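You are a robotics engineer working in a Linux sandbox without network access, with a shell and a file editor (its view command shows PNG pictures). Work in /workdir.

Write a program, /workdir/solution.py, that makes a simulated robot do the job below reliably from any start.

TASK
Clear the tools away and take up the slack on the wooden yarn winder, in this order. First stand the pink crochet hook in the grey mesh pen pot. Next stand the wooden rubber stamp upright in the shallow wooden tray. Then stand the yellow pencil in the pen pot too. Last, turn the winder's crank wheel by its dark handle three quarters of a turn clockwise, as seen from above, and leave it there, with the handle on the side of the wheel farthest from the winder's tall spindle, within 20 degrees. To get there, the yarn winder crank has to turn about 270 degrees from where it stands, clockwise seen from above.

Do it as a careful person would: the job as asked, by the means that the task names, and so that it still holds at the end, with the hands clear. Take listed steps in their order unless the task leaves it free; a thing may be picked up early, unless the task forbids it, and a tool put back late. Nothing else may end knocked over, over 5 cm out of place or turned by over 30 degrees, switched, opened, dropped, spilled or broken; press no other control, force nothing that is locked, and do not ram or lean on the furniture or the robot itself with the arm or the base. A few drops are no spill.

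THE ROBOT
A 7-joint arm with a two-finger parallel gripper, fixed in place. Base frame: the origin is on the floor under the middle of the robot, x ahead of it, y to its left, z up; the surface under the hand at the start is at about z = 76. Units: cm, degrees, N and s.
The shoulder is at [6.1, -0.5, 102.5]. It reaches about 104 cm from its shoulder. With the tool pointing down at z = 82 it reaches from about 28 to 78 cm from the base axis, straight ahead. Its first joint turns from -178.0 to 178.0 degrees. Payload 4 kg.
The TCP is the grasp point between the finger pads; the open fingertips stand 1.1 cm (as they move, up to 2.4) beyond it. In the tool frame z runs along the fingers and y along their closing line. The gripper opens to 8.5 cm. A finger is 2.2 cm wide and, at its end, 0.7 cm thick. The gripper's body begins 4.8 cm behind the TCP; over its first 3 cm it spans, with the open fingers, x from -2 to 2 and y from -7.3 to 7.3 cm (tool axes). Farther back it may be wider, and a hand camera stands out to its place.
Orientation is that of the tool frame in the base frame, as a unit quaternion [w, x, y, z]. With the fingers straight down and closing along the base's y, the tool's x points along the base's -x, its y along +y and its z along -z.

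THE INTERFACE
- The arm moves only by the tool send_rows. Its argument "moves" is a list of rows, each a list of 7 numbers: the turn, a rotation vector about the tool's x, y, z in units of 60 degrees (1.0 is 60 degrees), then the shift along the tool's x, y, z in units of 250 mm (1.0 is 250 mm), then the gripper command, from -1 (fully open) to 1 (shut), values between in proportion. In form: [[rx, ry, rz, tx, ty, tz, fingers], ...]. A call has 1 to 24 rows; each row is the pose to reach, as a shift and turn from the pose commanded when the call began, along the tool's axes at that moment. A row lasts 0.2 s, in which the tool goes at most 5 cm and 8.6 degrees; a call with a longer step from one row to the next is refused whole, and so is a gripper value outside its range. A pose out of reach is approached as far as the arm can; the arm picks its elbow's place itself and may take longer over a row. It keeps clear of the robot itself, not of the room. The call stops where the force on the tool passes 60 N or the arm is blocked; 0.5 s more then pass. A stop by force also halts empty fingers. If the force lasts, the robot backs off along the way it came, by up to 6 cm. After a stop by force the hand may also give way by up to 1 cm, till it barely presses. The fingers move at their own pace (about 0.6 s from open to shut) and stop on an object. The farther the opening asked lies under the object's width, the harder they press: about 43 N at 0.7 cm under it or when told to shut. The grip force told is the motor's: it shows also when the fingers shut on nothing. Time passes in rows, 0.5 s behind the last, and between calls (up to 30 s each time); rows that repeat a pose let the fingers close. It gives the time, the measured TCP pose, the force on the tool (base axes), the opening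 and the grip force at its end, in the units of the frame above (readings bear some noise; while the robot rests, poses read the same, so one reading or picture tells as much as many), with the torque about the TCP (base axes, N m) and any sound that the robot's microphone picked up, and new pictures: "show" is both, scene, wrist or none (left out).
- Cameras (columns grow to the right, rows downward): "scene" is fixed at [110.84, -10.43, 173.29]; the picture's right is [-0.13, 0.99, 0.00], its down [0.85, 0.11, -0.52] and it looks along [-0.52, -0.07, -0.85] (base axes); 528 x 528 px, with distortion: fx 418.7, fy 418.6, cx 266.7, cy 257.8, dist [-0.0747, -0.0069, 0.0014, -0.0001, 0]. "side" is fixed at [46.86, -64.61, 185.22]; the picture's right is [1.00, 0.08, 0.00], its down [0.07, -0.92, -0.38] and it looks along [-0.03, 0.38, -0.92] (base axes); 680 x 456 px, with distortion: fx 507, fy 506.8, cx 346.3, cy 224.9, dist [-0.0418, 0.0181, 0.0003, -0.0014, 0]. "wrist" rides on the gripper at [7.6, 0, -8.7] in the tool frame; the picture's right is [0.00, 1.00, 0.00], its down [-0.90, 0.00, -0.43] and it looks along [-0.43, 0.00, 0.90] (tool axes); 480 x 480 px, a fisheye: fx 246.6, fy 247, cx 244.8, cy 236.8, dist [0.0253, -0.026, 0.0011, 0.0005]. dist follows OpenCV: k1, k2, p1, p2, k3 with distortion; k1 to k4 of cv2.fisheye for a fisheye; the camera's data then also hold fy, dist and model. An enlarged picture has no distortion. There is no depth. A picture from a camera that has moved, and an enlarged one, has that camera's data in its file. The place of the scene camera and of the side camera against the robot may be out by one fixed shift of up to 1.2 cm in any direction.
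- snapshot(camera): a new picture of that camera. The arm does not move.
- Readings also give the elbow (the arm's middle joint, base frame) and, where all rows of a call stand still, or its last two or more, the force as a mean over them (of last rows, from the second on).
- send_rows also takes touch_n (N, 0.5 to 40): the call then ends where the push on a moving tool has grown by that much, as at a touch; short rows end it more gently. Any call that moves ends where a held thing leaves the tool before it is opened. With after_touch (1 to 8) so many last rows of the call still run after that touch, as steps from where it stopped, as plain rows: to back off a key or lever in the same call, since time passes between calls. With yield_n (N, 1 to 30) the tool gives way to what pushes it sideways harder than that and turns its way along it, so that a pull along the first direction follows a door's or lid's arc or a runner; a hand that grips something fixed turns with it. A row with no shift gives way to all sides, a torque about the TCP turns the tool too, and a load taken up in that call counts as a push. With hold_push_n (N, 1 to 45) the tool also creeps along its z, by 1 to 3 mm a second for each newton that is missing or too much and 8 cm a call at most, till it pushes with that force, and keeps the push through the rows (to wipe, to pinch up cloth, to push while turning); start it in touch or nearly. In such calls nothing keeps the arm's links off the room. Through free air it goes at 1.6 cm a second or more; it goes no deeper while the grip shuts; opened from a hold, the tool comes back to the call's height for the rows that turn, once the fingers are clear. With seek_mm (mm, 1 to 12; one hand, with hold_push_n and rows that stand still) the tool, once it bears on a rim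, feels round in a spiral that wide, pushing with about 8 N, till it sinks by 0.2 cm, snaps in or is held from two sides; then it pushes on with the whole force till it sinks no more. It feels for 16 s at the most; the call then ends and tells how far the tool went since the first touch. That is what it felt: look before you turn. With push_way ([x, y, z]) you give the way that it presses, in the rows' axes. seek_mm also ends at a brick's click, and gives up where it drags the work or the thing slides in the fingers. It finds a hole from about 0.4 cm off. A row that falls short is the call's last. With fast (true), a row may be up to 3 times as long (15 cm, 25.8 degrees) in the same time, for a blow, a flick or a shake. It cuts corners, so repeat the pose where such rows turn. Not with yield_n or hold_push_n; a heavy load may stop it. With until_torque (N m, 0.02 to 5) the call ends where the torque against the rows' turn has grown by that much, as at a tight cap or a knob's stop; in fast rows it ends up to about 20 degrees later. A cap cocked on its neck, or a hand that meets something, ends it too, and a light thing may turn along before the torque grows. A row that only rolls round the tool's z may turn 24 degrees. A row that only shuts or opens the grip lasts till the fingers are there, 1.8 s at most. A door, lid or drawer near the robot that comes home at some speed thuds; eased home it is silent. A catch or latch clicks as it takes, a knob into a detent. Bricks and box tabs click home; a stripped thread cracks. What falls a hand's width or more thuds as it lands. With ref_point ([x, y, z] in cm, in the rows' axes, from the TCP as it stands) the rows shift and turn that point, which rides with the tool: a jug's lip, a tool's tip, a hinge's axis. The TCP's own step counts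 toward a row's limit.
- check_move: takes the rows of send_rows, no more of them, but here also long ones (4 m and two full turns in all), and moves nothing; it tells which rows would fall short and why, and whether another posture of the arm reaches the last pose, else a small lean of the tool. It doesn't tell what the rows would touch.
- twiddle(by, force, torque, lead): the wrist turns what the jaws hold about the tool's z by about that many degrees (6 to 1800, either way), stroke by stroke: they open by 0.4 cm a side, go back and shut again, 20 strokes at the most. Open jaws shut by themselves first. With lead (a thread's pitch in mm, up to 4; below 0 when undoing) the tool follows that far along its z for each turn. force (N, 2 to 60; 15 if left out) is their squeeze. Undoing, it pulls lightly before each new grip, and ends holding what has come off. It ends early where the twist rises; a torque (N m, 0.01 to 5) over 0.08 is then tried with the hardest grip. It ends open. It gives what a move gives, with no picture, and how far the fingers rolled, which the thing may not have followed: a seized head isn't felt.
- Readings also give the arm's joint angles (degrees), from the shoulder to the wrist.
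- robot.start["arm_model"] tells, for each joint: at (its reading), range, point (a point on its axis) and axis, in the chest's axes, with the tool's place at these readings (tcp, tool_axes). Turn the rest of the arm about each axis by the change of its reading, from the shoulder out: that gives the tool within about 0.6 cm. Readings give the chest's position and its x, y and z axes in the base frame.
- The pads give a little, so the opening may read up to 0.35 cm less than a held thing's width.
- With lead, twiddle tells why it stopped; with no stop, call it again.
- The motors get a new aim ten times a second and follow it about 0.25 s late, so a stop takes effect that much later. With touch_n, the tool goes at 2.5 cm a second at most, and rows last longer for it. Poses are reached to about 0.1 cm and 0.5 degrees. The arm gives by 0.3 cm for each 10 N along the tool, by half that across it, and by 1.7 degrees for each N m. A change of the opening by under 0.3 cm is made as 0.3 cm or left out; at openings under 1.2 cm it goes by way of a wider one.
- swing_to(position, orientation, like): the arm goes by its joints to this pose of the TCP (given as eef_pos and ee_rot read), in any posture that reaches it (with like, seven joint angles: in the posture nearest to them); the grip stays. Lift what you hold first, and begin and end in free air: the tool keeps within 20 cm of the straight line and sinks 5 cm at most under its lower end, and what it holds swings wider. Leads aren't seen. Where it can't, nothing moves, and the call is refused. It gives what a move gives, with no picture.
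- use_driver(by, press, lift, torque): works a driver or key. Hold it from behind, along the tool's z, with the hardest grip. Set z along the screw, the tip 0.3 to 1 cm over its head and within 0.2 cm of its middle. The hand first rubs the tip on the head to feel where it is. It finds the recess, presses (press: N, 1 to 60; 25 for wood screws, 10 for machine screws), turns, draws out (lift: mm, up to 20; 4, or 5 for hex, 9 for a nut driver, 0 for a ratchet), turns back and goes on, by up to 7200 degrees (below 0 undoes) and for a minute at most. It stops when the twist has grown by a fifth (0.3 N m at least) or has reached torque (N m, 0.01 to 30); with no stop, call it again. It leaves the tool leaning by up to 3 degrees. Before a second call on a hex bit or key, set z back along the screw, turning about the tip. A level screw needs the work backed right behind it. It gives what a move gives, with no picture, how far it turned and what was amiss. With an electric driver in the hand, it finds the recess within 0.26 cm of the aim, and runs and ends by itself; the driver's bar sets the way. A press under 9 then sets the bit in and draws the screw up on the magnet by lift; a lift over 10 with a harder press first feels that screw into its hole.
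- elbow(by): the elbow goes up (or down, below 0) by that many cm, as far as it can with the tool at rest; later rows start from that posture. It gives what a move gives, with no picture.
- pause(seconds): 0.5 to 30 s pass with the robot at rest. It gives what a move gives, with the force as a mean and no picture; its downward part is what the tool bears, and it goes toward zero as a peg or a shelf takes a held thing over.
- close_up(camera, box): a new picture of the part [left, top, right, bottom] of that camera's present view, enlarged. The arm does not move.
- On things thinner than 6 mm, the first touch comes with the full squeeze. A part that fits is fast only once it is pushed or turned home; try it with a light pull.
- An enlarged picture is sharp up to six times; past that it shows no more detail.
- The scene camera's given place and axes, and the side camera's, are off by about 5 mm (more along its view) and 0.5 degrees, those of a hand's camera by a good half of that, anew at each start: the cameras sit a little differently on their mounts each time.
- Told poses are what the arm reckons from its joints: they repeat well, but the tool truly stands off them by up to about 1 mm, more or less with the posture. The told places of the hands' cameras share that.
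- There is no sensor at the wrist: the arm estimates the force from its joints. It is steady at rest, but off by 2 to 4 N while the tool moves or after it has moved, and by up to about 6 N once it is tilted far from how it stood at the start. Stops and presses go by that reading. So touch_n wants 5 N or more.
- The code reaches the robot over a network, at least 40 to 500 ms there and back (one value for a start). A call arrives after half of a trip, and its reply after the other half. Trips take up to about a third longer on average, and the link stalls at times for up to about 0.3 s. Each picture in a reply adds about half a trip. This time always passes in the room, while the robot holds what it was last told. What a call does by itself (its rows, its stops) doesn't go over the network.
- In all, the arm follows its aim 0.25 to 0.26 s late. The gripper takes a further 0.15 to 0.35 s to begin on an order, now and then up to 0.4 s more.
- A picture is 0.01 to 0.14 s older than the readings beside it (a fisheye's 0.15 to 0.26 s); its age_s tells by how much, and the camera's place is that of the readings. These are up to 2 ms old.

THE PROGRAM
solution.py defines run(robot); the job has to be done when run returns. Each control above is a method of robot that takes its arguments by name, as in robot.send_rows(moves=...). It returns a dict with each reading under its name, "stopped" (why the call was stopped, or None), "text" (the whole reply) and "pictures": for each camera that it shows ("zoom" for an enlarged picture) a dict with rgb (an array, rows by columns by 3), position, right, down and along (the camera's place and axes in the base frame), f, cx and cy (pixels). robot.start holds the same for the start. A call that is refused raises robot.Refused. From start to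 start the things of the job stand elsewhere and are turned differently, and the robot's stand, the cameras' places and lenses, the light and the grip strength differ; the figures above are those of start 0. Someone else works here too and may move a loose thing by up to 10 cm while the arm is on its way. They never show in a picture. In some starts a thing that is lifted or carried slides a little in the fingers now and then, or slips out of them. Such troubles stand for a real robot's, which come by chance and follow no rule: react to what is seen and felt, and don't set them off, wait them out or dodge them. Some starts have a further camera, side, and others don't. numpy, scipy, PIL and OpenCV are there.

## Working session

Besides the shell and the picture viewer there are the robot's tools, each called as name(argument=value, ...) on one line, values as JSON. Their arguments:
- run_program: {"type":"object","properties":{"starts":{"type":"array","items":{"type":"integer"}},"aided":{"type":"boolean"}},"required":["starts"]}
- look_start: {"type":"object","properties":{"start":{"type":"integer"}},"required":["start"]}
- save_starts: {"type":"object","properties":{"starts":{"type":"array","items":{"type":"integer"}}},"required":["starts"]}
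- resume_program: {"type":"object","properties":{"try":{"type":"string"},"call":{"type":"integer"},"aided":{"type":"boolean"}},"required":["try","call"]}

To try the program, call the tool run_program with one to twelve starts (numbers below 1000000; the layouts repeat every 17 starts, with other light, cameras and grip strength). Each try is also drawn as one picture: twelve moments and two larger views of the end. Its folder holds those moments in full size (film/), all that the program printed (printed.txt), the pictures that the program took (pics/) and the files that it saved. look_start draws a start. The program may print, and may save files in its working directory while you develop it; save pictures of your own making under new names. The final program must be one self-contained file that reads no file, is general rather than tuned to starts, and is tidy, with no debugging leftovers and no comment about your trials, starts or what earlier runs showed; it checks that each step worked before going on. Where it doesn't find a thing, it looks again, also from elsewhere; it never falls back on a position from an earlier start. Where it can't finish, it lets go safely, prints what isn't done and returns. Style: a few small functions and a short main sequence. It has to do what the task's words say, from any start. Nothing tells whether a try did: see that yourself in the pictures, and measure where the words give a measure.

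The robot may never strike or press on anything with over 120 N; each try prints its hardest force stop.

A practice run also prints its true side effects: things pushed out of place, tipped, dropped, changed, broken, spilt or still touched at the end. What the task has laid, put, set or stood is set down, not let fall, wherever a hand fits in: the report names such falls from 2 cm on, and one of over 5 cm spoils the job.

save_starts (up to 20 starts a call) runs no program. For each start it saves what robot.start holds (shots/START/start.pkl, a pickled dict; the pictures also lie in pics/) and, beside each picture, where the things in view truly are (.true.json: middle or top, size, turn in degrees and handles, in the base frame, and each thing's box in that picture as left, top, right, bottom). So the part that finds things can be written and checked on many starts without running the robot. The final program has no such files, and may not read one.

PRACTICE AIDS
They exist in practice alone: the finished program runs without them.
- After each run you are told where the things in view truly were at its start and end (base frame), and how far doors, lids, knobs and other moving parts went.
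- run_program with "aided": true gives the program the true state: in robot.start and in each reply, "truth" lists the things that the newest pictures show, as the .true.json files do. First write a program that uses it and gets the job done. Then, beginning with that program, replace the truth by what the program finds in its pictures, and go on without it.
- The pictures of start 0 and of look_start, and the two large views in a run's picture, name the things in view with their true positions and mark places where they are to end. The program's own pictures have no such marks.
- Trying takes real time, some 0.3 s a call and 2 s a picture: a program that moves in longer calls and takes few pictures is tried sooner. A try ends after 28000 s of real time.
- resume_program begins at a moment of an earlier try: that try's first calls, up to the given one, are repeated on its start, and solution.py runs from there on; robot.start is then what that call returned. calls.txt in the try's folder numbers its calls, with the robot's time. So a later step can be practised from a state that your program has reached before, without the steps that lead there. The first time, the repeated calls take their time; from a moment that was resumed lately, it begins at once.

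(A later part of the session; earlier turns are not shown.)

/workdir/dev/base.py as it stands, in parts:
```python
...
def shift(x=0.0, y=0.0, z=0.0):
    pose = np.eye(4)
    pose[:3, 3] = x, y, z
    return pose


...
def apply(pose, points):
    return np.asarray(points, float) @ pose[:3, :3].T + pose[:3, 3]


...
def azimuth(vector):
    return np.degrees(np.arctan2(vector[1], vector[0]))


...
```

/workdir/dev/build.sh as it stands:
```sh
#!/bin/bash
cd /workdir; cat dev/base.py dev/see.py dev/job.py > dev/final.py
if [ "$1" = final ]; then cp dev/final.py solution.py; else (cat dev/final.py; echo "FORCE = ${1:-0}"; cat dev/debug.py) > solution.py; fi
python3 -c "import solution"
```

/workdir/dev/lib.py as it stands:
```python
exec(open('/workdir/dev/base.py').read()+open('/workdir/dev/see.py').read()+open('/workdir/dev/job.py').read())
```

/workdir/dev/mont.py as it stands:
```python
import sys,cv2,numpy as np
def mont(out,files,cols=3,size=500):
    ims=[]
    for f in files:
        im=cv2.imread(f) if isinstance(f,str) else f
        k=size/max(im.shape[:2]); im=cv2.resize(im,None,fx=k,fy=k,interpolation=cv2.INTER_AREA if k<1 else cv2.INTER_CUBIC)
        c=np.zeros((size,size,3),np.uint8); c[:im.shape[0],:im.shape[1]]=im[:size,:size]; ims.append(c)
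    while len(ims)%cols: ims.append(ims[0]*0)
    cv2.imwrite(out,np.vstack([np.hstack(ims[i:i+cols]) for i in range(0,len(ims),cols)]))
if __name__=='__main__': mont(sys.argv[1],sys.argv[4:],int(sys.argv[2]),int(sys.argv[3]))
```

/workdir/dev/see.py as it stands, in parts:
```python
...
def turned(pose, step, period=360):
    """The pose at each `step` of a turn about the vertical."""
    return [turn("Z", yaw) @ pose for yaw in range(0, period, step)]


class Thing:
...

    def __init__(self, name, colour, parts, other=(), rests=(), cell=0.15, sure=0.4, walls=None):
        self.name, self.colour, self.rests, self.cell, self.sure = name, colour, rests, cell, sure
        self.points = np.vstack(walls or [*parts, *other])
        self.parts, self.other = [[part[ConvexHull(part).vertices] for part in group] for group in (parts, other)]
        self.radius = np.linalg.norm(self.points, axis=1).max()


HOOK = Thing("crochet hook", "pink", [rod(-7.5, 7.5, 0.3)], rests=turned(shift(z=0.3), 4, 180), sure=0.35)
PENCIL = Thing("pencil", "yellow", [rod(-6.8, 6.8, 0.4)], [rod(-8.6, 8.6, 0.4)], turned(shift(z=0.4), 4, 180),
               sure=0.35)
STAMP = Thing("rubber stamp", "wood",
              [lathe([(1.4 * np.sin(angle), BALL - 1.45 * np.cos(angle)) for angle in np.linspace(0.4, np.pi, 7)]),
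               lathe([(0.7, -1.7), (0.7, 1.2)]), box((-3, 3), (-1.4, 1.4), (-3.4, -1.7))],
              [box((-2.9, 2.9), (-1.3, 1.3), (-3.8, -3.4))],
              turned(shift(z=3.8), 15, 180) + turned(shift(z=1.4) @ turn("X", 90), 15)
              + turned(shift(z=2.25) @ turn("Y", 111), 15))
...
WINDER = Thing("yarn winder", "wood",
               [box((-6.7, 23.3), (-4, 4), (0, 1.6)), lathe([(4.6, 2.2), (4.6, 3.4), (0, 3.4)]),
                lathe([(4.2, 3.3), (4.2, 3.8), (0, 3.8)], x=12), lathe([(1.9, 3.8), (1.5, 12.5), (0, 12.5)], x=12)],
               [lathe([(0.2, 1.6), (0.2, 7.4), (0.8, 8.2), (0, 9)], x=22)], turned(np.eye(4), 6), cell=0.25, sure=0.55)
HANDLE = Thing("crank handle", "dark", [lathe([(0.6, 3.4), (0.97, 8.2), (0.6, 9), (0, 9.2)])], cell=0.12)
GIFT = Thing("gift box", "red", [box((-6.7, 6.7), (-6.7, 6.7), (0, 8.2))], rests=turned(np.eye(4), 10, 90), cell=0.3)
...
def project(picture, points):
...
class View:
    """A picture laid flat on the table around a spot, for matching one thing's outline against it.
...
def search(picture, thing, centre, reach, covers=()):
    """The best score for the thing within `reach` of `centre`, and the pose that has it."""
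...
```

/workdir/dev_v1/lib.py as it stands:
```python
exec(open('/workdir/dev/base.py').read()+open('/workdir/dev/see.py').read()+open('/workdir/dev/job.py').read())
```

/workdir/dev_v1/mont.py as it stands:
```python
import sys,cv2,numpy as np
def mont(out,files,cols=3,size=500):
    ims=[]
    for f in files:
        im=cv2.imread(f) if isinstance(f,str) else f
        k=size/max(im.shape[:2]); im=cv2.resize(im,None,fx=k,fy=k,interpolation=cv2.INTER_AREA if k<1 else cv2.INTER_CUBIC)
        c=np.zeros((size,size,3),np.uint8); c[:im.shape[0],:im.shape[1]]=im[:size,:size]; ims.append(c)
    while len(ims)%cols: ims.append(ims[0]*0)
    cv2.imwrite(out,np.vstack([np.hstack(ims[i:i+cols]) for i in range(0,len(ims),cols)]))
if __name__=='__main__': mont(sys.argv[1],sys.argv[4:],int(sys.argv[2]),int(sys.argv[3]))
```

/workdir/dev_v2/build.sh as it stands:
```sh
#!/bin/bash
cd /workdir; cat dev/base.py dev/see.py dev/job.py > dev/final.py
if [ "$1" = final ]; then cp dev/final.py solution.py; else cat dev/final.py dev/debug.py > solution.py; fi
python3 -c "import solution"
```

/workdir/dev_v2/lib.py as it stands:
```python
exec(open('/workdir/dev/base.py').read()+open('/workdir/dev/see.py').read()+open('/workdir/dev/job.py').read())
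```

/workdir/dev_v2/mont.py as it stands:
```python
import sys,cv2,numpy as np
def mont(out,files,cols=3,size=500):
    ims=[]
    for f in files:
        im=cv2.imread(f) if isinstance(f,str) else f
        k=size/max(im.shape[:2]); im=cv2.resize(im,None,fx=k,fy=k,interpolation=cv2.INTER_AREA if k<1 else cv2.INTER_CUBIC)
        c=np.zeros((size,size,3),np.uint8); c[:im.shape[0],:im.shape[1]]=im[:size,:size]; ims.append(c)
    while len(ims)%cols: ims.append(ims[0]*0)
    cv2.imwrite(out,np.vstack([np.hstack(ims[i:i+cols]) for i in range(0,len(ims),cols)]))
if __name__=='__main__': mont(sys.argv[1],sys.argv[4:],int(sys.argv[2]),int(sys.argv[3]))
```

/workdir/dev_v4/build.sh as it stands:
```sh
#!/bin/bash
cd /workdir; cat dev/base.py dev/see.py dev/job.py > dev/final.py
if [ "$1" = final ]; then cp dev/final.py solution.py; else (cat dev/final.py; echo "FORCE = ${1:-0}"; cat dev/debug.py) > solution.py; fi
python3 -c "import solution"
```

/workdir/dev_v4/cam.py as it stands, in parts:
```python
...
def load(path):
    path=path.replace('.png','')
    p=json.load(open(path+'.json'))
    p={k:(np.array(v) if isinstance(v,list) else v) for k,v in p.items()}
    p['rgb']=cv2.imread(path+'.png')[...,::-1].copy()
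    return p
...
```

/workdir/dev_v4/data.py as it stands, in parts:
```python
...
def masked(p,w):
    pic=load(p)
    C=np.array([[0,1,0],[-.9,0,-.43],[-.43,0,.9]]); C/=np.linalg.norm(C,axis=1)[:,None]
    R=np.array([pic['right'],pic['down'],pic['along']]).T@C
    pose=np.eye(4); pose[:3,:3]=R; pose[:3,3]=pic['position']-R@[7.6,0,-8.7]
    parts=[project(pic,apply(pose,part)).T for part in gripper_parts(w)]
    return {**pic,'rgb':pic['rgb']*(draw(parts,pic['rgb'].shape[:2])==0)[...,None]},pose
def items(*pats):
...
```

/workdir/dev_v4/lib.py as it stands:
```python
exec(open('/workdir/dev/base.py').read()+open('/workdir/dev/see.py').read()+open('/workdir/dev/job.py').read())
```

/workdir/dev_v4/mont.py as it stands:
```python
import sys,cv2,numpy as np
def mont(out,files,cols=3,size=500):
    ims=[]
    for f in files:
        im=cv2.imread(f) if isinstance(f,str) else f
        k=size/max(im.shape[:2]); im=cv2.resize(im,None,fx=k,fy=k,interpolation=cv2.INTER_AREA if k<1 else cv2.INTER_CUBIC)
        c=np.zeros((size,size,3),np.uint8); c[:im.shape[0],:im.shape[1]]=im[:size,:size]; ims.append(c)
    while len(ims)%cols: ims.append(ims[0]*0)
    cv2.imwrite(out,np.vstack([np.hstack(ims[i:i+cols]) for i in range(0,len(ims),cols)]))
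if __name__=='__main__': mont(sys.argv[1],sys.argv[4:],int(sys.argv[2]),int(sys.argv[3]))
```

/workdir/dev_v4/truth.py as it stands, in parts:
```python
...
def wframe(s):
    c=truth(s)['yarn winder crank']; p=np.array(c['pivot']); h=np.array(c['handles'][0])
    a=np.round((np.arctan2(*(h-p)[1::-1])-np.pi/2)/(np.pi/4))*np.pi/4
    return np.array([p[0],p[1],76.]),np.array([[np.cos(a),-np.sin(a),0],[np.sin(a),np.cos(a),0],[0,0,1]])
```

run_program(starts=[20400,20401,20402,20403,20404,20405,20406,20407,20408])

```text
start 20400: the program ran to its end; ended at 308 s after 142 calls; force stops 0; side effects: none; picture: runs/020_start20400/film.png
truly, at the start (base frame, cm): crochet hook middle [51.1, -4.5, 76.3], turned 159.0 degrees; pot top [75.1, -30.9, 76.4], turned -29.0 degrees; rubber stamp middle [31.9, -55.9, 79.8], turned 20.0 degrees; wooden tray top [85.3, -9.9, 76.3], turned 156.0 degrees; pencil middle [59.2, -22.4, 76.4], turned -152.0 degrees; yarn winder crank middle [29.5, -47.1, 79.4], turned to 0.0 degrees (shut 0.0, open 360.0); index card middle [44.5, -27.5, 76.1], turned -177.0 degrees; loose yarn middle [57.9, -40.7, 77.3]; pen pot middle [75.1, -30.9, 80.9], turned -29.0 degrees; ink pad middle [30.0, -31.5, 76.8], turned 180.0 degrees; yarn winder spindle middle [41.5, -47.5, 83.0], turned to 0.0 degrees (shut 0.0, open 360.0); wooden tray middle [85.3, -9.9, 77.5], turned 156.0 degrees
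truly, at the end (base frame, cm): crochet hook middle [75.5, -31.6, 82.5], turned 112.0 degrees; pot top [75.1, -30.8, 76.4], turned -30.0 degrees; rubber stamp middle [85.3, -9.9, 80.2], turned 66.0 degrees; wooden tray top [85.3, -9.9, 76.3], turned 156.0 degrees; pencil middle [75.0, -32.6, 83.7], turned -65.0 degrees; yarn winder crank middle [29.0, -47.5, 79.4], turned to 266.1 degrees (shut 0.0, open 360.0); yarn winder spindle middle [41.5, -47.5, 83.0], turned to 798.3 degrees (shut 0.0, open 360.0); loose yarn middle [50.9, -41.9, 79.4]; ink pad middle [30.0, -31.5, 76.8], turned 180.0 degrees; index card middle [44.5, -27.5, 76.1], turned -177.0 degrees; box lid middle [52.5, -61.5, 83.1], turned -176.0 degrees; gift box middle [52.5, -61.5, 80.1], turned -176.0 degrees; desk lamp middle [44.4, -74.5, 98.8], turned 105.0 degrees; desk lamp switch middle [36.2, -71.9, 78.2], slid to -0.0 (shut 0.0, open 0.2); kitchen scale tare button middle [64.5, -63.9, 77.9], slid to -0.0 (shut 0.0, open 0.2)
truly, parts that move: yarn winder crank turns from 0 (shut) to 360 (open) degrees: 0 at the start, -0.3 to 266.1 on the way, 266.1 at the end; yarn winder spindle turns from 0 (shut) to 360 (open) degrees: 0 at the start, -1 to 798.3 on the way, 798.3 at the end; desk lamp switch slides from 0 (shut) to 2 (open) mm: -0 at the start, -0 to -0 on the way, -0 at the end; kitchen scale tare button slides from 0 (shut) to 2 (open) mm: -0 at the start, -0 to -0 on the way, -0 at the end; cream second upper arch turns from 0 (shut) to 180 (open) degrees: 168 at the start, 168 to 168 on the way, 168 at the end; cream second lower arch turns from 0 (shut) to 180 (open) degrees: 168 at the start, 168 to 168 on the way, 168 at the end
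Done.

start 20401: the program ran to its end; ended at 376 s after 158 calls; force stops 0; side effects: none; picture: runs/020_start20401/film.png
truly, at the start (base frame, cm): crochet hook middle [34.5, 32.7, 76.3], turned 59.0 degrees; pot top [57.7, 58.7, 76.4], turned -17.0 degrees; rubber stamp middle [54.1, 37.5, 79.8], turned 172.0 degrees; wooden tray top [37.1, 70.7, 76.3], turned -57.0 degrees; pencil middle [45.6, 14.6, 76.4], turned -55.0 degrees; yarn winder crank middle [77.1, 9.5, 79.4], turned to 0.0 degrees (shut 0.0, open 360.0); index card middle [57.5, 24.5, 76.1], turned -87.0 degrees; wooden tray middle [37.1, 70.7, 77.5], turned -57.0 degrees
truly, at the end (base frame, cm): crochet hook middle [58.4, 59.7, 82.8], turned 88.0 degrees; pot top [57.7, 58.7, 76.4], turned -17.0 degrees; rubber stamp middle [36.9, 70.5, 80.2], turned -131.0 degrees; wooden tray top [37.1, 70.7, 76.3], turned -57.0 degrees; pencil middle [57.5, 60.3, 83.6], turned 85.0 degrees; yarn winder crank middle [77.5, 9.1, 79.4], turned to 270.4 degrees (shut 0.0, open 360.0); yarn winder spindle middle [77.5, 21.5, 83.0], turned to 811.1 degrees (shut 0.0, open 360.0); loose yarn middle [72.0, 30.8, 79.4]; ink pad middle [61.5, 10.0, 76.8], turned -90.0 degrees; index card middle [57.5, 24.5, 76.1], turned -87.0 degrees; box lid middle [91.5, 32.5, 83.1], turned -86.0 degrees; gift box middle [91.5, 32.5, 80.1], turned -86.0 degrees; desk lamp middle [104.5, 24.4, 98.8], turned -165.0 degrees; desk lamp switch middle [101.9, 16.2, 78.2], slid to -0.0 (shut 0.0, open 0.2); kitchen scale tare button middle [93.9, 44.5, 77.9], slid to -0.0 (shut 0.0, open 0.2)
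truly, parts that move: yarn winder crank turns from 0 (shut) to 360 (open) degrees: 0 at the start, 0 to 270.4 on the way, 270.4 at the end; yarn winder spindle turns from 0 (shut) to 360 (open) degrees: 0 at the start, 0 to 811.1 on the way, 811.1 at the end; desk lamp switch slides from 0 (shut) to 2 (open) mm: -0 at the start, -0 to -0 on the way, -0 at the end; kitchen scale tare button slides from 0 (shut) to 2 (open) mm: -0 at the start, -0 to -0 on the way, -0 at the end; cream second upper arch turns from 0 (shut) to 180 (open) degrees: 168 at the start, 168 to 168 on the way, 168 at the end; cream second lower arch turns from 0 (shut) to 180 (open) degrees: 168 at the start, 168 to 168 on the way, 168 at the end
Done.

start 20402: the program ran to its end; ended at 344 s after 157 calls; force stops 0; side effects: none; picture: runs/020_start20402/film.png
truly, at the start (base frame, cm): crochet hook middle [34.0, -27.7, 76.3], turned 144.0 degrees; pot top [84.9, -37.3, 76.4], turned 5.0 degrees; rubber stamp middle [51.1, -47.6, 79.8], turned -21.0 degrees; wooden tray top [89.5, -19.4, 76.3], turned -169.0 degrees; pencil middle [55.8, -21.2, 76.4], turned -81.0 degrees; yarn winder crank middle [34.5, -57.1, 79.4], turned to 0.0 degrees (shut 0.0, open 360.0); ink pad middle [35.0, -41.5, 76.8], turned 180.0 degrees; index card middle [49.5, -37.5, 76.1], turned -177.0 degrees; yarn winder spindle middle [46.5, -57.5, 83.0], turned to 0.0 degrees (shut 0.0, open 360.0); loose yarn middle [62.9, -50.7, 77.3]
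truly, at the end (base frame, cm): crochet hook middle [86.4, -38.9, 83.3], turned 132.0 degrees; pot top [84.9, -37.3, 76.4], turned 5.0 degrees; rubber stamp middle [89.2, -19.1, 80.2], turned 102.0 degrees; wooden tray top [89.5, -19.4, 76.3], turned -169.0 degrees; pencil middle [86.3, -38.0, 83.5], turned 156.0 degrees; yarn winder crank middle [34.0, -57.5, 79.4], turned to 273.4 degrees (shut 0.0, open 360.0); yarn winder spindle middle [46.5, -57.5, 83.0], turned to 820.3 degrees (shut 0.0, open 360.0); loose yarn middle [55.7, -52.0, 79.4]; ink pad middle [35.0, -41.5, 76.8], turned 180.0 degrees; index card middle [49.5, -37.5, 76.1], turned -177.0 degrees; box lid middle [57.5, -71.5, 83.1], turned -176.0 degrees; gift box middle [57.5, -71.5, 80.1], turned -176.0 degrees; desk lamp middle [49.4, -84.5, 98.8], turned 105.0 degrees; desk lamp switch middle [41.2, -81.9, 78.2], slid to -0.0 (shut 0.0, open 0.2); kitchen scale tare button middle [69.5, -73.9, 77.9], slid to -0.0 (shut 0.0, open 0.2)
truly, parts that move: yarn winder crank turns from 0 (shut) to 360 (open) degrees: 0 at the start, 0 to 273.4 on the way, 273.4 at the end; yarn winder spindle turns from 0 (shut) to 360 (open) degrees: 0 at the start, 0 to 820.3 on the way, 820.3 at the end; desk lamp switch slides from 0 (shut) to 2 (open) mm: -0 at the start, -0 to -0 on the way, -0 at the end; kitchen scale tare button slides from 0 (shut) to 2 (open) mm: -0 at the start, -0 to -0 on the way, -0 at the end; cream second upper arch turns from 0 (shut) to 180 (open) degrees: 168 at the start, 168 to 168 on the way, 168 at the end; cream second lower arch turns from 0 (shut) to 180 (open) degrees: 168 at the start, 168 to 168 on the way, 168 at the end
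Done.

start 20403: the program ran to its end; ended at 315 s after 142 calls; force stops 0; side effects: none; picture: runs/020_start20403/film.png
truly, at the start (base frame, cm): crochet hook middle [4.1, -37.2, 76.3], turned -115.0 degrees; pot top [33.8, -42.3, 76.4], turned 51.0 degrees; rubber stamp middle [36.1, -73.7, 79.8], turned -121.0 degrees; wooden tray top [61.5, -47.3, 76.3], turned 170.0 degrees; pencil middle [20.7, -35.7, 76.4], turned -54.0 degrees; yarn winder crank middle [4.5, -72.1, 79.4], turned to 0.0 degrees (shut 0.0, open 360.0); pen pot middle [33.8, -42.3, 80.9], turned 51.0 degrees; index card middle [19.5, -52.5, 76.1], turned -177.0 degrees; ink pad middle [5.0, -56.5, 76.8], turned 180.0 degrees; yarn winder spindle middle [16.5, -72.5, 83.0], turned to 0.0 degrees (shut 0.0, open 360.0); loose yarn middle [32.9, -65.7, 77.3]
truly, at the end (base frame, cm): crochet hook middle [33.3, -43.3, 82.7], turned -127.0 degrees; pot top [33.8, -42.3, 76.4], turned 51.0 degrees; rubber stamp middle [61.3, -46.9, 80.2], turned -29.0 degrees; wooden tray top [61.5, -47.3, 76.3], turned 170.0 degrees; pencil middle [33.7, -44.2, 83.6], turned 50.0 degrees; yarn winder crank middle [4.0, -72.5, 79.4], turned to 267.8 degrees (shut 0.0, open 360.0); yarn winder spindle middle [16.5, -72.5, 83.0], turned to 803.3 degrees (shut 0.0, open 360.0); loose yarn middle [25.9, -67.0, 79.4]; ink pad middle [5.0, -56.5, 76.8], turned 180.0 degrees; index card middle [19.5, -52.5, 76.1], turned -177.0 degrees; box lid middle [27.5, -86.5, 83.1], turned -176.0 degrees; gift box middle [27.5, -86.5, 80.1], turned -176.0 degrees; desk lamp middle [19.4, -99.5, 98.8], turned 105.0 degrees; desk lamp switch middle [11.2, -96.9, 78.2], slid to -0.0 (shut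 0.0, open 0.2); pen pot middle [33.8, -42.3, 80.9], turned 51.0 degrees; kitchen scale tare button middle [39.5, -88.9, 77.9], slid to -0.0 (shut 0.0, open 0.2)
truly, parts that move: yarn winder crank turns from 0 (shut) to 360 (open) degrees: 0 at the start, -3 to 267.8 on the way, 267.8 at the end; yarn winder spindle turns from 0 (shut) to 360 (open) degrees: 0 at the start, -9 to 803.3 on the way, 803.3 at the end; desk lamp switch slides from 0 (shut) to 2 (open) mm: -0 at the start, -0 to -0 on the way, -0 at the end; kitchen scale tare button slides from 0 (shut) to 2 (open) mm: -0 at the start, -0 to -0 on the way, -0 at the end; cream second upper arch turns from 0 (shut) to 180 (open) degrees: 168 at the start, 168 to 168 on the way, 168 at the end; cream second lower arch turns from 0 (shut) to 180 (open) degrees: 168 at the start, 168 to 168 on the way, 168 at the end
Done.

start 20404: the program ran to its end; ended at 446 s after 192 calls; force stops 0; side effects: none; picture: runs/020_start20404/film.png
truly, at the start (base frame, cm): crochet hook middle [27.6, 35.9, 76.3], turned 117.0 degrees; pot top [35.2, 52.9, 76.4], turned 177.0 degrees; rubber stamp middle [80.5, 23.9, 79.8], turned -44.0 degrees; wooden tray top [40.0, 78.6, 76.3], turned -145.0 degrees; pencil middle [37.4, 22.0, 76.4], turned 4.0 degrees; yarn winder crank middle [72.1, 14.5, 79.4], turned to 0.0 degrees (shut 0.0, open 360.0); ink pad middle [56.5, 15.0, 76.8], turned -90.0 degrees; index card middle [52.5, 29.5, 76.1], turned -87.0 degrees; yarn winder spindle middle [72.5, 26.5, 83.0], turned to 0.0 degrees (shut 0.0, open 360.0); loose yarn middle [65.7, 42.9, 77.3]
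truly, at the end (base frame, cm): crochet hook middle [34.9, 53.8, 82.8], turned 121.0 degrees; pot top [35.2, 52.8, 76.4], turned 177.0 degrees; rubber stamp middle [39.6, 78.1, 80.2], turned -84.0 degrees; wooden tray top [40.0, 78.6, 76.3], turned -145.0 degrees; pencil middle [33.9, 53.8, 83.6], turned 120.0 degrees; yarn winder crank middle [72.5, 14.1, 79.4], turned to 266.8 degrees (shut 0.0, open 360.0); yarn winder spindle middle [72.5, 26.5, 83.0], turned to 800.5 degrees (shut 0.0, open 360.0); loose yarn middle [66.9, 35.9, 79.4]; ink pad middle [56.5, 15.0, 76.8], turned -90.0 degrees; index card middle [52.5, 29.5, 76.1], turned -87.0 degrees; box lid middle [86.5, 37.5, 83.1], turned -86.0 degrees; gift box middle [86.5, 37.5, 80.1], turned -86.0 degrees; desk lamp middle [99.5, 29.4, 98.8], turned -165.0 degrees; desk lamp switch middle [96.9, 21.2, 78.2], slid to -0.0 (shut 0.0, open 0.2); kitchen scale tare button middle [88.9, 49.5, 77.9], slid to -0.0 (shut 0.0, open 0.2)
truly, parts that move: yarn winder crank turns from 0 (shut) to 360 (open) degrees: 0 at the start, 0 to 266.8 on the way, 266.8 at the end; yarn winder spindle turns from 0 (shut) to 360 (open) degrees: 0 at the start, 0 to 800.5 on the way, 800.5 at the end; desk lamp switch slides from 0 (shut) to 2 (open) mm: -0 at the start, -0 to -0 on the way, -0 at the end; kitchen scale tare button slides from 0 (shut) to 2 (open) mm: -0 at the start, -0 to -0 on the way, -0 at the end; cream second upper arch turns from 0 (shut) to 180 (open) degrees: 168 at the start, 168 to 168 on the way, 168 at the end; cream second lower arch turns from 0 (shut) to 180 (open) degrees: 168 at the start, 168 to 168 on the way, 168 at the end
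Done.

start 20405: the program ran to its end; ended at 473 s after 195 calls; force stops 0; side effects: none; picture: runs/020_start20405/film.png
truly, at the start (base frame, cm): crochet hook middle [43.6, 30.7, 76.3], turned 10.0 degrees; pot top [61.3, 34.7, 76.4], turned -11.0 degrees; rubber stamp middle [69.9, 24.5, 80.0], turned -145.0 degrees; wooden tray top [46.8, 64.9, 76.3], turned 50.0 degrees; pencil middle [40.0, 17.2, 76.4], turned -42.0 degrees; yarn winder crank middle [82.1, 4.5, 79.4], turned to 0.0 degrees (shut 0.0, open 360.0); index card middle [62.5, 19.5, 76.1], turned -87.0 degrees; pen pot middle [61.3, 34.7, 80.9], turned -11.0 degrees; ink pad middle [66.5, 5.0, 76.8], turned -90.0 degrees; yarn winder spindle middle [82.5, 16.5, 83.0], turned to 0.0 degrees (shut 0.0, open 360.0); loose yarn middle [75.7, 32.9, 77.3]
truly, at the end (base frame, cm): crochet hook middle [61.4, 35.5, 82.6], turned -88.0 degrees; pot top [61.3, 34.6, 76.4], turned -11.0 degrees; rubber stamp middle [44.5, 61.9, 80.2], turned -119.0 degrees; wooden tray top [46.8, 64.9, 76.3], turned 50.0 degrees; pencil middle [60.5, 36.2, 83.6], turned 91.0 degrees; yarn winder crank middle [82.5, 4.0, 79.4], turned to 270.8 degrees (shut 0.0, open 360.0); yarn winder spindle middle [82.5, 16.5, 83.0], turned to 812.5 degrees (shut 0.0, open 360.0); ink pad middle [66.5, 5.0, 76.8], turned -90.0 degrees; loose yarn middle [77.0, 25.7, 79.4]; index card middle [62.5, 19.5, 76.1], turned -87.0 degrees; pen pot middle [61.3, 34.6, 80.9], turned -11.0 degrees; box lid middle [96.5, 27.5, 83.1], turned -86.0 degrees; gift box middle [96.5, 27.5, 80.1], turned -86.0 degrees; desk lamp middle [109.5, 19.4, 98.8], turned -165.0 degrees; desk lamp switch middle [106.9, 11.2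, 78.2], slid to -0.0 (shut 0.0, open 0.2)
truly, parts that move: yarn winder crank turns from 0 (shut) to 360 (open) degrees: 0 at the start, 0 to 270.8 on the way, 270.8 at the end; yarn winder spindle turns from 0 (shut) to 360 (open) degrees: 0 at the start, 0 to 812.5 on the way, 812.5 at the end; desk lamp switch slides from 0 (shut) to 2 (open) mm: -0 at the start, -0 to -0 on the way, -0 at the end; kitchen scale tare button slides from 0 (shut) to 2 (open) mm: -0 at the start, -0 to -0 on the way, -0 at the end; cream second upper arch turns from 0 (shut) to 180 (open) degrees: 168 at the start, 168 to 168 on the way, 168 at the end; cream second lower arch turns from 0 (shut) to 180 (open) degrees: 168 at the start, 168 to 168 on the way, 168 at the end
the fingers did not close on the pencil
the pencil slipped out
Done.

start 20406: the program ran to its end; ended at 319 s after 143 calls; force stops 0; side effects: none; picture: runs/020_start20406/film.png
truly, at the start (base frame, cm): crochet hook middle [17.5, -43.8, 76.3], turned -150.0 degrees; pot top [38.8, -29.2, 76.4], turned 145.0 degrees; rubber stamp middle [21.3, -81.8, 79.8], turned -2.0 degrees; wooden tray top [72.1, -44.7, 76.3], turned 32.0 degrees; pencil middle [28.3, -39.3, 76.4], turned -82.0 degrees; yarn winder crank middle [14.5, -72.1, 79.4], turned to 0.0 degrees (shut 0.0, open 360.0); pen pot middle [38.8, -29.2, 80.9], turned 145.0 degrees; index card middle [29.5, -52.5, 76.1], turned -177.0 degrees; ink pad middle [15.0, -56.5, 76.8], turned 180.0 degrees; yarn winder spindle middle [26.5, -72.5, 83.0], turned to 0.0 degrees (shut 0.0, open 360.0); loose yarn middle [42.9, -65.7, 77.3]
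truly, at the end (base frame, cm): crochet hook middle [38.2, -30.0, 82.7], turned -126.0 degrees; pot top [38.8, -29.1, 76.4], turned 145.0 degrees; rubber stamp middle [72.1, -44.6, 80.2], turned 46.0 degrees; wooden tray top [72.1, -44.7, 76.3], turned 32.0 degrees; pencil middle [38.6, -31.1, 83.7], turned -133.0 degrees; yarn winder crank middle [14.0, -72.5, 79.4], turned to 271.0 degrees (shut 0.0, open 360.0); yarn winder spindle middle [26.5, -72.5, 83.0], turned to 813.0 degrees (shut 0.0, open 360.0); loose yarn middle [35.9, -66.9, 79.5]; ink pad middle [15.0, -56.5, 76.8], turned 180.0 degrees; index card middle [29.5, -52.5, 76.1], turned -177.0 degrees; box lid middle [37.5, -86.5, 83.1], turned -176.0 degrees; gift box middle [37.5, -86.5, 80.1], turned -176.0 degrees; desk lamp middle [29.4, -99.5, 98.8], turned 105.0 degrees; desk lamp switch middle [21.2, -96.9, 78.2], slid to -0.0 (shut 0.0, open 0.2); kitchen scale tare button middle [49.5, -88.9, 77.9], slid to -0.0 (shut 0.0, open 0.2)
truly, parts that move: yarn winder crank turns from 0 (shut) to 360 (open) degrees: 0 at the start, -5.5 to 271 on the way, 271 at the end; yarn winder spindle turns from 0 (shut) to 360 (open) degrees: 0 at the start, -16.6 to 813 on the way, 813 at the end; desk lamp switch slides from 0 (shut) to 2 (open) mm: -0 at the start, -0 to -0 on the way, -0 at the end; kitchen scale tare button slides from 0 (shut) to 2 (open) mm: -0 at the start, -0 to -0 on the way, -0 at the end; cream second upper arch turns from 0 (shut) to 180 (open) degrees: 168 at the start, 168 to 168 on the way, 168 at the end; cream second lower arch turns from 0 (shut) to 180 (open) degrees: 168 at the start, 168 to 168 on the way, 168 at the end
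Done.

start 20407: the program ran to its end; ended at 329 s after 153 calls; force stops 0; side effects: none; picture: runs/020_start20407/film.png
truly, at the start (base frame, cm): crochet hook middle [45.6, 4.4, 76.3], turned 159.0 degrees; pot top [67.6, 26.5, 76.4], turned -56.0 degrees; rubber stamp middle [75.9, 0.5, 80.0], turned 80.0 degrees; wooden tray top [81.5, 42.7, 76.3], turned 100.0 degrees; pencil middle [52.2, 20.7, 76.4], turned -144.0 degrees; yarn winder crank middle [68.3, -19.5, 79.4], turned to 0.0 degrees (shut 0.0, open 360.0); ink pad middle [57.6, -8.1, 76.8], turned -135.0 degrees; index card middle [65.1, 5.0, 76.1], turned -132.0 degrees; yarn winder spindle middle [77.1, -11.3, 83.0], turned to 0.0 degrees (shut 0.0, open 360.0); pen pot middle [67.6, 26.5, 80.9], turned -56.0 degrees; loose yarn middle [83.9, 5.2, 77.3]
truly, at the end (base frame, cm): crochet hook middle [68.1, 26.1, 82.5], turned 155.0 degrees; pot top [67.4, 26.6, 76.4], turned -56.0 degrees; rubber stamp middle [81.3, 42.9, 80.2], turned 144.0 degrees; wooden tray top [81.5, 42.7, 76.3], turned 100.0 degrees; pencil middle [69.2, 26.6, 83.7], turned -29.0 degrees; yarn winder crank middle [68.3, -20.1, 79.4], turned to 262.2 degrees (shut 0.0, open 360.0); yarn winder spindle middle [77.1, -11.3, 83.0], turned to 786.5 degrees (shut 0.0, open 360.0); loose yarn middle [79.8, -0.8, 79.3]; ink pad middle [57.6, -8.1, 76.8], turned -135.0 degrees; index card middle [65.1, 5.0, 76.1], turned -132.0 degrees; box lid middle [94.8, -13.4, 83.1], turned -131.0 degrees; gift box middle [94.8, -13.4, 80.1], turned -131.0 degrees; desk lamp middle [98.3, -28.3, 98.8], turned 150.0 degrees; desk lamp switch middle [90.6, -32.2, 78.2], slid to -0.0 (shut 0.0, open 0.2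); kitchen scale tare button middle [104.9, -6.6, 77.9], slid to -0.0 (shut 0.0, open 0.2); pen pot middle [67.4, 26.6, 80.9], turned -56.0 degrees
truly, parts that move: yarn winder crank turns from 0 (shut) to 360 (open) degrees: 0 at the start, 0 to 262.2 on the way, 262.2 at the end; yarn winder spindle turns from 0 (shut) to 360 (open) degrees: 0 at the start, 0 to 786.5 on the way, 786.5 at the end; desk lamp switch slides from 0 (shut) to 2 (open) mm: -0 at the start, -0 to -0 on the way, -0 at the end; kitchen scale tare button slides from 0 (shut) to 2 (open) mm: -0 at the start, -0 to -0 on the way, -0 at the end; cream second upper arch turns from 0 (shut) to 180 (open) degrees: 168 at the start, 168 to 168 on the way, 168 at the end; cream second lower arch turns from 0 (shut) to 180 (open) degrees: 168 at the start, 168 to 168 on the way, 168 at the end
the arm fell short
Done.

start 20408: the program ran to its end; ended at 413 s after 200 calls; force stops 0; side effects: none; picture: runs/020_start20408/film.png
truly, at the start (base frame, cm): crochet hook middle [34.9, -29.7, 76.3], turned -171.0 degrees; pot top [48.8, -6.8, 76.4], turned 54.0 degrees; rubber stamp middle [68.5, -34.8, 79.9], turned 149.0 degrees; wooden tray top [76.7, 7.4, 76.3], turned 16.0 degrees; pencil middle [44.2, -13.6, 76.4], turned -57.0 degrees; yarn winder crank middle [61.2, -54.8, 79.4], turned to 0.0 degrees (shut 0.0, open 360.0); pen pot middle [48.8, -6.8, 80.9], turned 54.0 degrees; index card middle [58.0, -30.4, 76.1], turned -132.0 degrees; ink pad middle [50.5, -43.5, 76.8], turned -135.0 degrees
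truly, at the end (base frame, cm): crochet hook middle [48.7, -7.3, 82.5], turned 82.0 degrees; pot top [48.8, -6.4, 76.4], turned 54.0 degrees; rubber stamp middle [76.2, 8.3, 80.2], turned -163.0 degrees; wooden tray top [76.7, 7.4, 76.3], turned 16.0 degrees; pencil middle [48.9, -4.6, 83.7], turned 60.0 degrees; yarn winder crank middle [61.2, -55.5, 79.4], turned to 267.9 degrees (shut 0.0, open 360.0); yarn winder spindle middle [70.0, -46.7, 83.0], turned to 803.7 degrees (shut 0.0, open 360.0); ink pad middle [50.5, -43.5, 76.8], turned -135.0 degrees; loose yarn middle [72.7, -36.1, 79.4]; index card middle [58.0, -30.4, 76.1], turned -132.0 degrees; box lid middle [87.7, -48.8, 83.1], turned -131.0 degrees; gift box middle [87.7, -48.8, 80.1], turned -131.0 degrees; desk lamp middle [91.2, -63.7, 98.8], turned 150.0 degrees; desk lamp switch middle [83.5, -67.6, 78.2], slid to -0.0 (shut 0.0, open 0.2); pen pot middle [48.8, -6.4, 80.9], turned 54.0 degrees
truly, parts that move: yarn winder crank turns from 0 (shut) to 360 (open) degrees: 0 at the start, -3.8 to 267.9 on the way, 267.9 at the end; yarn winder spindle turns from 0 (shut) to 360 (open) degrees: 0 at the start, -11.5 to 803.7 on the way, 803.7 at the end; desk lamp switch slides from 0 (shut) to 2 (open) mm: -0 at the start, -0 to -0 on the way, -0 at the end; cream second upper arch turns from 0 (shut) to 180 (open) degrees: 168 at the start, 168 to 168 on the way, 168 at the end; cream second lower arch turns from 0 (shut) to 180 (open) degrees: 168 at the start, 168 to 168 on the way, 168 at the end; kitchen scale tare button slides from 0 (shut) to 2 (open) mm: -0 at the start, -0 to -0 on the way, -0 at the end
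the fingers did not close on the pencil
the pencil slipped out
the pencil slipped out
Done.
```

```bash
cd /workdir; cp solution.py solution_v5.py; cp -r dev dev_v5; head -5 runs/020_start20407/calls.txt | cut -c1-250; for s in 20404 20407; do echo == $s; python3 - $s <<'E'
import sys,re,glob,json
d=glob.glob(f'runs/020_start{sys.argv[1]}')[0]
print(' | '.join(f"{f.split('/')[-1][:3]}{f.split('_')[-1][:2]} {[round(x) for x in json.load(open(f))['position']]}" for f in sorted(glob.glob(d+'/pics/*.json'))))
E
done; grep -v "pause\|snapshot" runs/020_start20407/calls.txt | cut -c1-60 | tr '\n' ';' | cut -c1-3500
```

```text
1 31.1 s send_rows
2 34.4 s send_rows
3 35.5 s pause
4 35.6 s snapshot
5 41.5 s send_rows
== 20404
000sc [107, 52, 168] | 000si [22, 46, 188] | 000wr [40, 13, 108] | 004wr [73, 23, 112] | 008wr [36, 53, 112] | 012wr [29, 36, 112] | 018wr [27, 37, 102] | 025wr [27, 38, 90] | 029wr [41, 43, 102] | 034wr [41, 44, 97] | 044wr [35, 53, 112] | 048wr [39, 41, 112] | 052wr [38, 73, 112] | 056wr [75, 23, 112] | 061wr [79, 20, 105] | 077wr [37, 73, 112] | 081wr [37, 73, 112] | 082sc [107, 52, 168] | 083si [22, 46, 188] | 086wr [72, 24, 112] | 090wr [40, 30, 112] | 094wr [48, 14, 112] | 097wr [50, -3, 112] | 101wr [27, 42, 112] | 105wr [12, 49, 112] | 109wr [62, 47, 112] | 112wr [74, 22, 112] | 116wr [78, -4, 112] | 120wr [43, 65, 112] | 123wr [37, 72, 112] | 127wr [35, 53, 112] | 130wr [39, 23, 112] | 135wr [41, 23, 102] | 141wr [41, 22, 90] | 146wr [39, 44, 104] | 150wr [39, 44, 99] | 158wr [35, 53, 112] | 161wr [39, 41, 112] | 164wr [72, 23, 112] | 176wr [72, 23, 112] | 188wr [72, 23, 112] | 200wr [72, 23, 112] | 212wr [72, 23, 112] | 224wr [72, 23, 112]
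== 20407
000sc [102, 120, 163] | 000si [55, 21, 190] | 000wr [47, -1, 110] | 005wr [74, -14, 112] | 009wr [67, 27, 112] | 013wr [46, 4, 112] | 019wr [47, 4, 102] | 026wr [47, 4, 90] | 030wr [58, 33, 101] | 035wr [58, 32, 97] | 044wr [67, 26, 112] | 048wr [64, 13, 112] | 052wr [71, 37, 110] | 056wr [76, 0, 112] | 061wr [75, 2, 106] | 075wr [76, 40, 112] | 078wr [76, 40, 112] | 082wr [67, 27, 112] | 085wr [52, 20, 112] | 090wr [51, 20, 101] | 097wr [51, 20, 89] | 101wr [59, 33, 103] | 106wr [59, 33, 96] | 114wr [67, 26, 112] | 118wr [64, 13, 112] | 121wr [74, -14, 112] | 134wr [74, -13, 112] | 146wr [74, -13, 112] | 159wr [74, -13, 112] | 171wr [74, -14, 112] | 183wr [74, -13, 112]
1 31.1 s send_rows;2 34.4 s send_rows;5 41.5 s send_rows;8 47.2 s send_rows;11 54.2 s send_rows;12 59.4 s send_rows;15 62.1 s send_rows;16 64.7 s send_rows;17 65.5 s send_rows;18 66.8 s send_rows;21 71.6 s send_rows;24 73.8 s send_rows;25 76.2 s send_rows;28 81.6 s send_rows;29 82.9 s send_rows;30 84.7 s send_rows;31 85.8 s send_rows;32 90.6 s send_rows;35 95.3 s send_rows;38 100.9 s send_rows;41 107.1 s send_rows;44 114.6 s send_rows;45 117.3 s send_rows;48 120.0 s send_rows;49 122.1 s send_rows;50 123.7 s send_rows;51 127.1 s send_rows;52 129.5 s send_rows;53 131.2 s send_rows;54 133.0 s send_rows;55 134.5 s send_rows;56 136.3 s send_rows;59 140.7 s send_rows;62 159.1 s send_rows;65 164.1 s send_rows;68 172.7 s send_rows;69 174.3 s send_rows;72 176.9 s send_rows;73 179.6 s send_rows;74 181.1 s send_rows;75 182.7 s send_rows;78 187.3 s send_rows;79 190.4 s send_rows;82 192.8 s send_rows;83 195.1 s send_rows;86 200.4 s send_rows;87 201.8 s send_rows;88 203.6 s send_rows;89 204.7 s send_rows;90 209.8 s send_rows;93 214.5 s send_rows;96 220.6 s send_rows;99 228.6 s send_rows;100 230.0 s send_rows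;101 231.0 s send_rows;102 233.3 s send_rows;103 234.7 s send_rows;104 237.8 s send_rows;105 239.8 s send_rows;106 241.4 s send_rows;107 242.9 s send_rows;110 250.6 s send_rows;111 251.9 s send_rows;112 252.9 s send_rows;113 255.2 s send_rows;114 256.8 s send_rows;115 260.0 s send_rows;116 261.7 s send_rows;117 263.7 s send_rows;118 265.1 s send_rows;121 272.8 s send_rows;122 274.4 s send_rows;123 275.3 s send_rows;124 277.5 s send_rows;125 278.8 s send_rows;126 282.2 s send_rows;127 283.5 s send_rows;128 285.1 s send_rows;129 286.7 s send_rows;132 294.0 s send_rows;133 295.4 s send_rows;134 296.3 s send_rows;135 298.5 s send_rows;136 300.1 s send_rows;137 302.4 s send_rows;138 304.2 s send_rows;139 305.8 s send_rows;140 307.4 s send_rows;143 314.3 s send_rows;144 315.9 s send_rows;145 316.9 s send_rows;146 319.1 s send_rows;147 320.6 s send_rows;148 323.2 s send_rows;149 325.0 s send_rows;150 326.5 s send_rows;151 327.9 s send_rows;
```

View /workdir/runs/020_start20407/film.png

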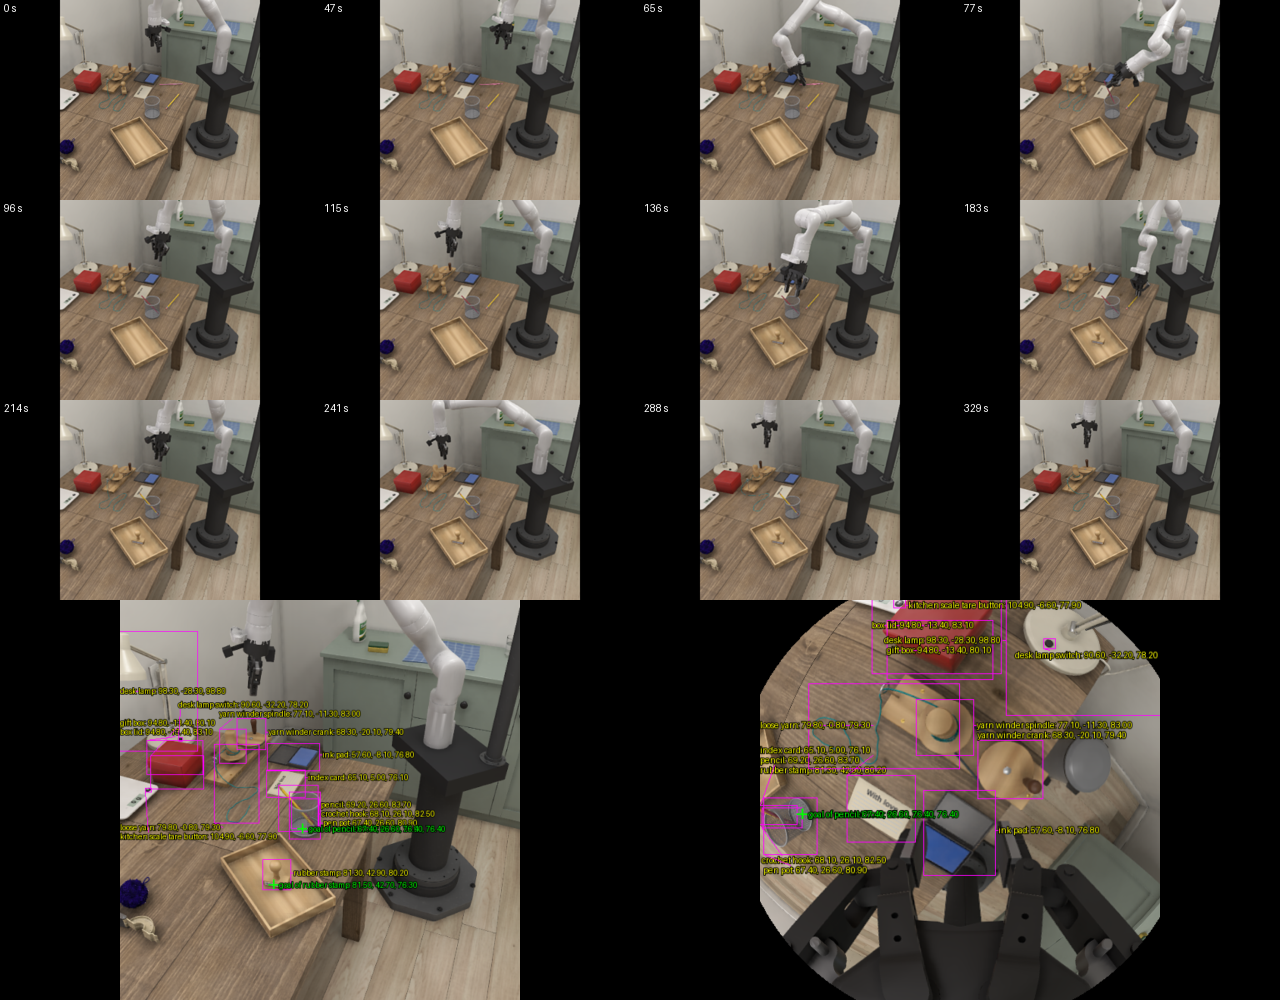

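```bash
cd /workdir; cat > dev/t_one.py <<'E'
import sys; sys.path.insert(0,'dev')
from data import *
from mont import mont
np.set_printoptions(precision=2,suppress=True)
ims=[]
for f in ('081','123'):
    pic,pose=masked(f'runs/020_start20404/pics/{f}_wrist.png',5.0)
    sc,P=search(pic,STAMP,(39.6,78.1),18); print(f,sc,P[:3,3],P[:3,2],azimuth(P[:3,0]))
    v=View(pic,STAMP,P[:2,3],12)
    x,y=project(pic,P[:3,3]); im=pic['rgb'][...,::-1][max(0,int(y)-90):int(y)+90,int(x)-90:int(x)+90].copy()
    ims+=[im,np.uint8(np.dstack([v.layers[0]]*3)*255),np.uint8(np.dstack([v.layers[2]*.5+.5,v.layers[3]*.5+.5,v.layers[1]*.5]).clip(0,1)*255)]
mont('dev/a.png',ims,3,400)
E
OMP_NUM_THREADS=1 python3 dev/t_one.py
```

```text
081 0.39439424872398376 [39.7  78.57 79.8 ] [0. 0. 1.] 96.8657813737437
123 0.445737361907959 [39.58 78.17 79.8 ] [0. 0. 1.] 94.59496842860956
```

View /workdir/dev/a.png

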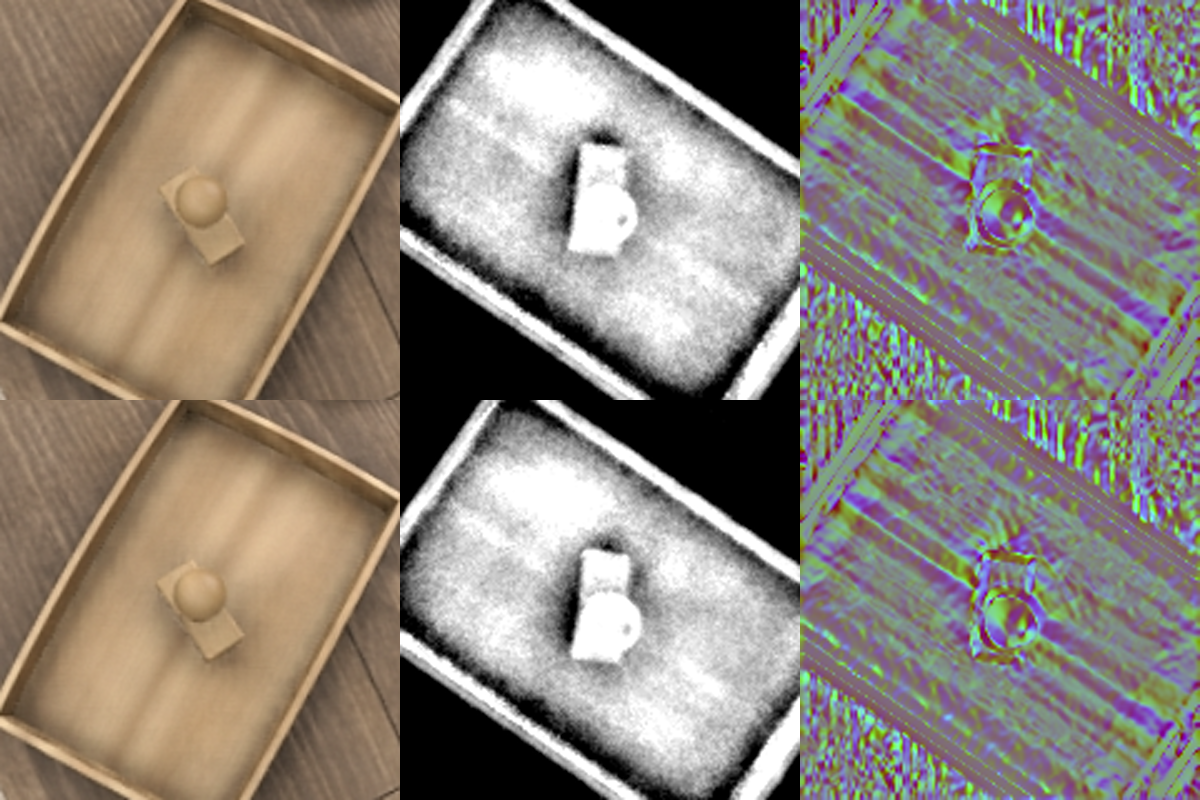

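```bash
cd /workdir; cat > dev/t_stampfalse.py <<'E'
import sys; sys.path.insert(0,'dev')
from data import *; from truth import wframe
from multiprocessing import Pool
cv2.setNumThreads(1)
I=list(items('013','015','016','017','018','019'))
def one(it):
    s,n,p,w,line,t=it
    if 'rubber stamp' not in t or 'search' not in line or 'wooden tray_top' not in t: return
    pic,pose=masked(p,w); c=np.array(t['rubber stamp']['centre'][:2]); spot=apply(pose,(1.5,0,27))[:2]
    o,R=wframe(int(s)%17); W=shift(*o); W[:3,:3]=R
    tray=np.array(t['wooden tray_top']['top'][:2])
    if 'rubber stamp' in line and np.hypot(*(c-tray))<9 and np.hypot(*(c-spot))<9: return 'in tray',float(line.split()[3]),s,n
    if np.abs(spot-c).max()>26 and ('tray' in line or n%5==0):
        return 'empty tray' if 'tray' in line else 'other',float(search(pic,STAMP,spot,18,[(WINDER,W)])[0]),s,n
with Pool(2) as P: R=[r for r in P.map(one,I,4) if r]
for k in ('in tray','empty tray','other'):
    v=sorted([r for r in R if r[0]==k],key=lambda r:r[1]*(1 if k=='in tray' else -1))
    print(k,len(v),'med',np.median([r[1] for r in v]).round(2),[(round(r[1],2),r[2],r[3]) for r in v[:8]])
E
time OMP_NUM_THREADS=1 python3 dev/t_stampfalse.py
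```

```text
in tray 50 med 0.51 [(0.41, '1714', 122), (0.43, '1706', 104), (0.43, '3414', 86), (0.44, '514', 64), (0.44, '926', 67), (0.45, '1702', 129), (0.45, '3405', 135), (0.46, '1029', 64)]
empty tray 72 med 0.23 [(0.35, '3405', 103), (0.29, '3412', 95), (0.27, '1712', 61), (0.27, '1700', 62), (0.27, '3408', 42), (0.27, '617', 41), (0.26, '1716', 53), (0.26, '3412', 135)]
other 117 med 0.18 [(0.26, '514', 70), (0.26, '1029', 135), (0.25, '1132', 10), (0.25, '3408', 145), (0.25, '1704', 90), (0.24, '3412', 290), (0.24, '926', 70), (0.24, '1709', 160)]
real	8m49.854s
user	17m22.086s
sys	0m2.912s
```

```bash
cd /workdir; python3 - <<'E'
s=open('dev/see.py').read()
for a,b in [('cell=0.15, sure=0.4,','cell=0.15, sure=0.36,'),
(', rests=turned(shift(z=0.3), 4, 180), sure=0.35)',', rests=turned(shift(z=0.3), 4, 180))'),
(''', turned(shift(z=0.4), 4, 180),
               sure=0.35)''',', turned(shift(z=0.4), 4, 180))'),
('(0, 9.2)])], cell=0.12)','(0, 9.2)])], cell=0.12, sure=0.4)')]:
    assert s.count(a)==1,a
    s=s.replace(a,b)
open('dev/see.py','w').write(s)
E
dev/build.sh
```

```text
(no output)
```

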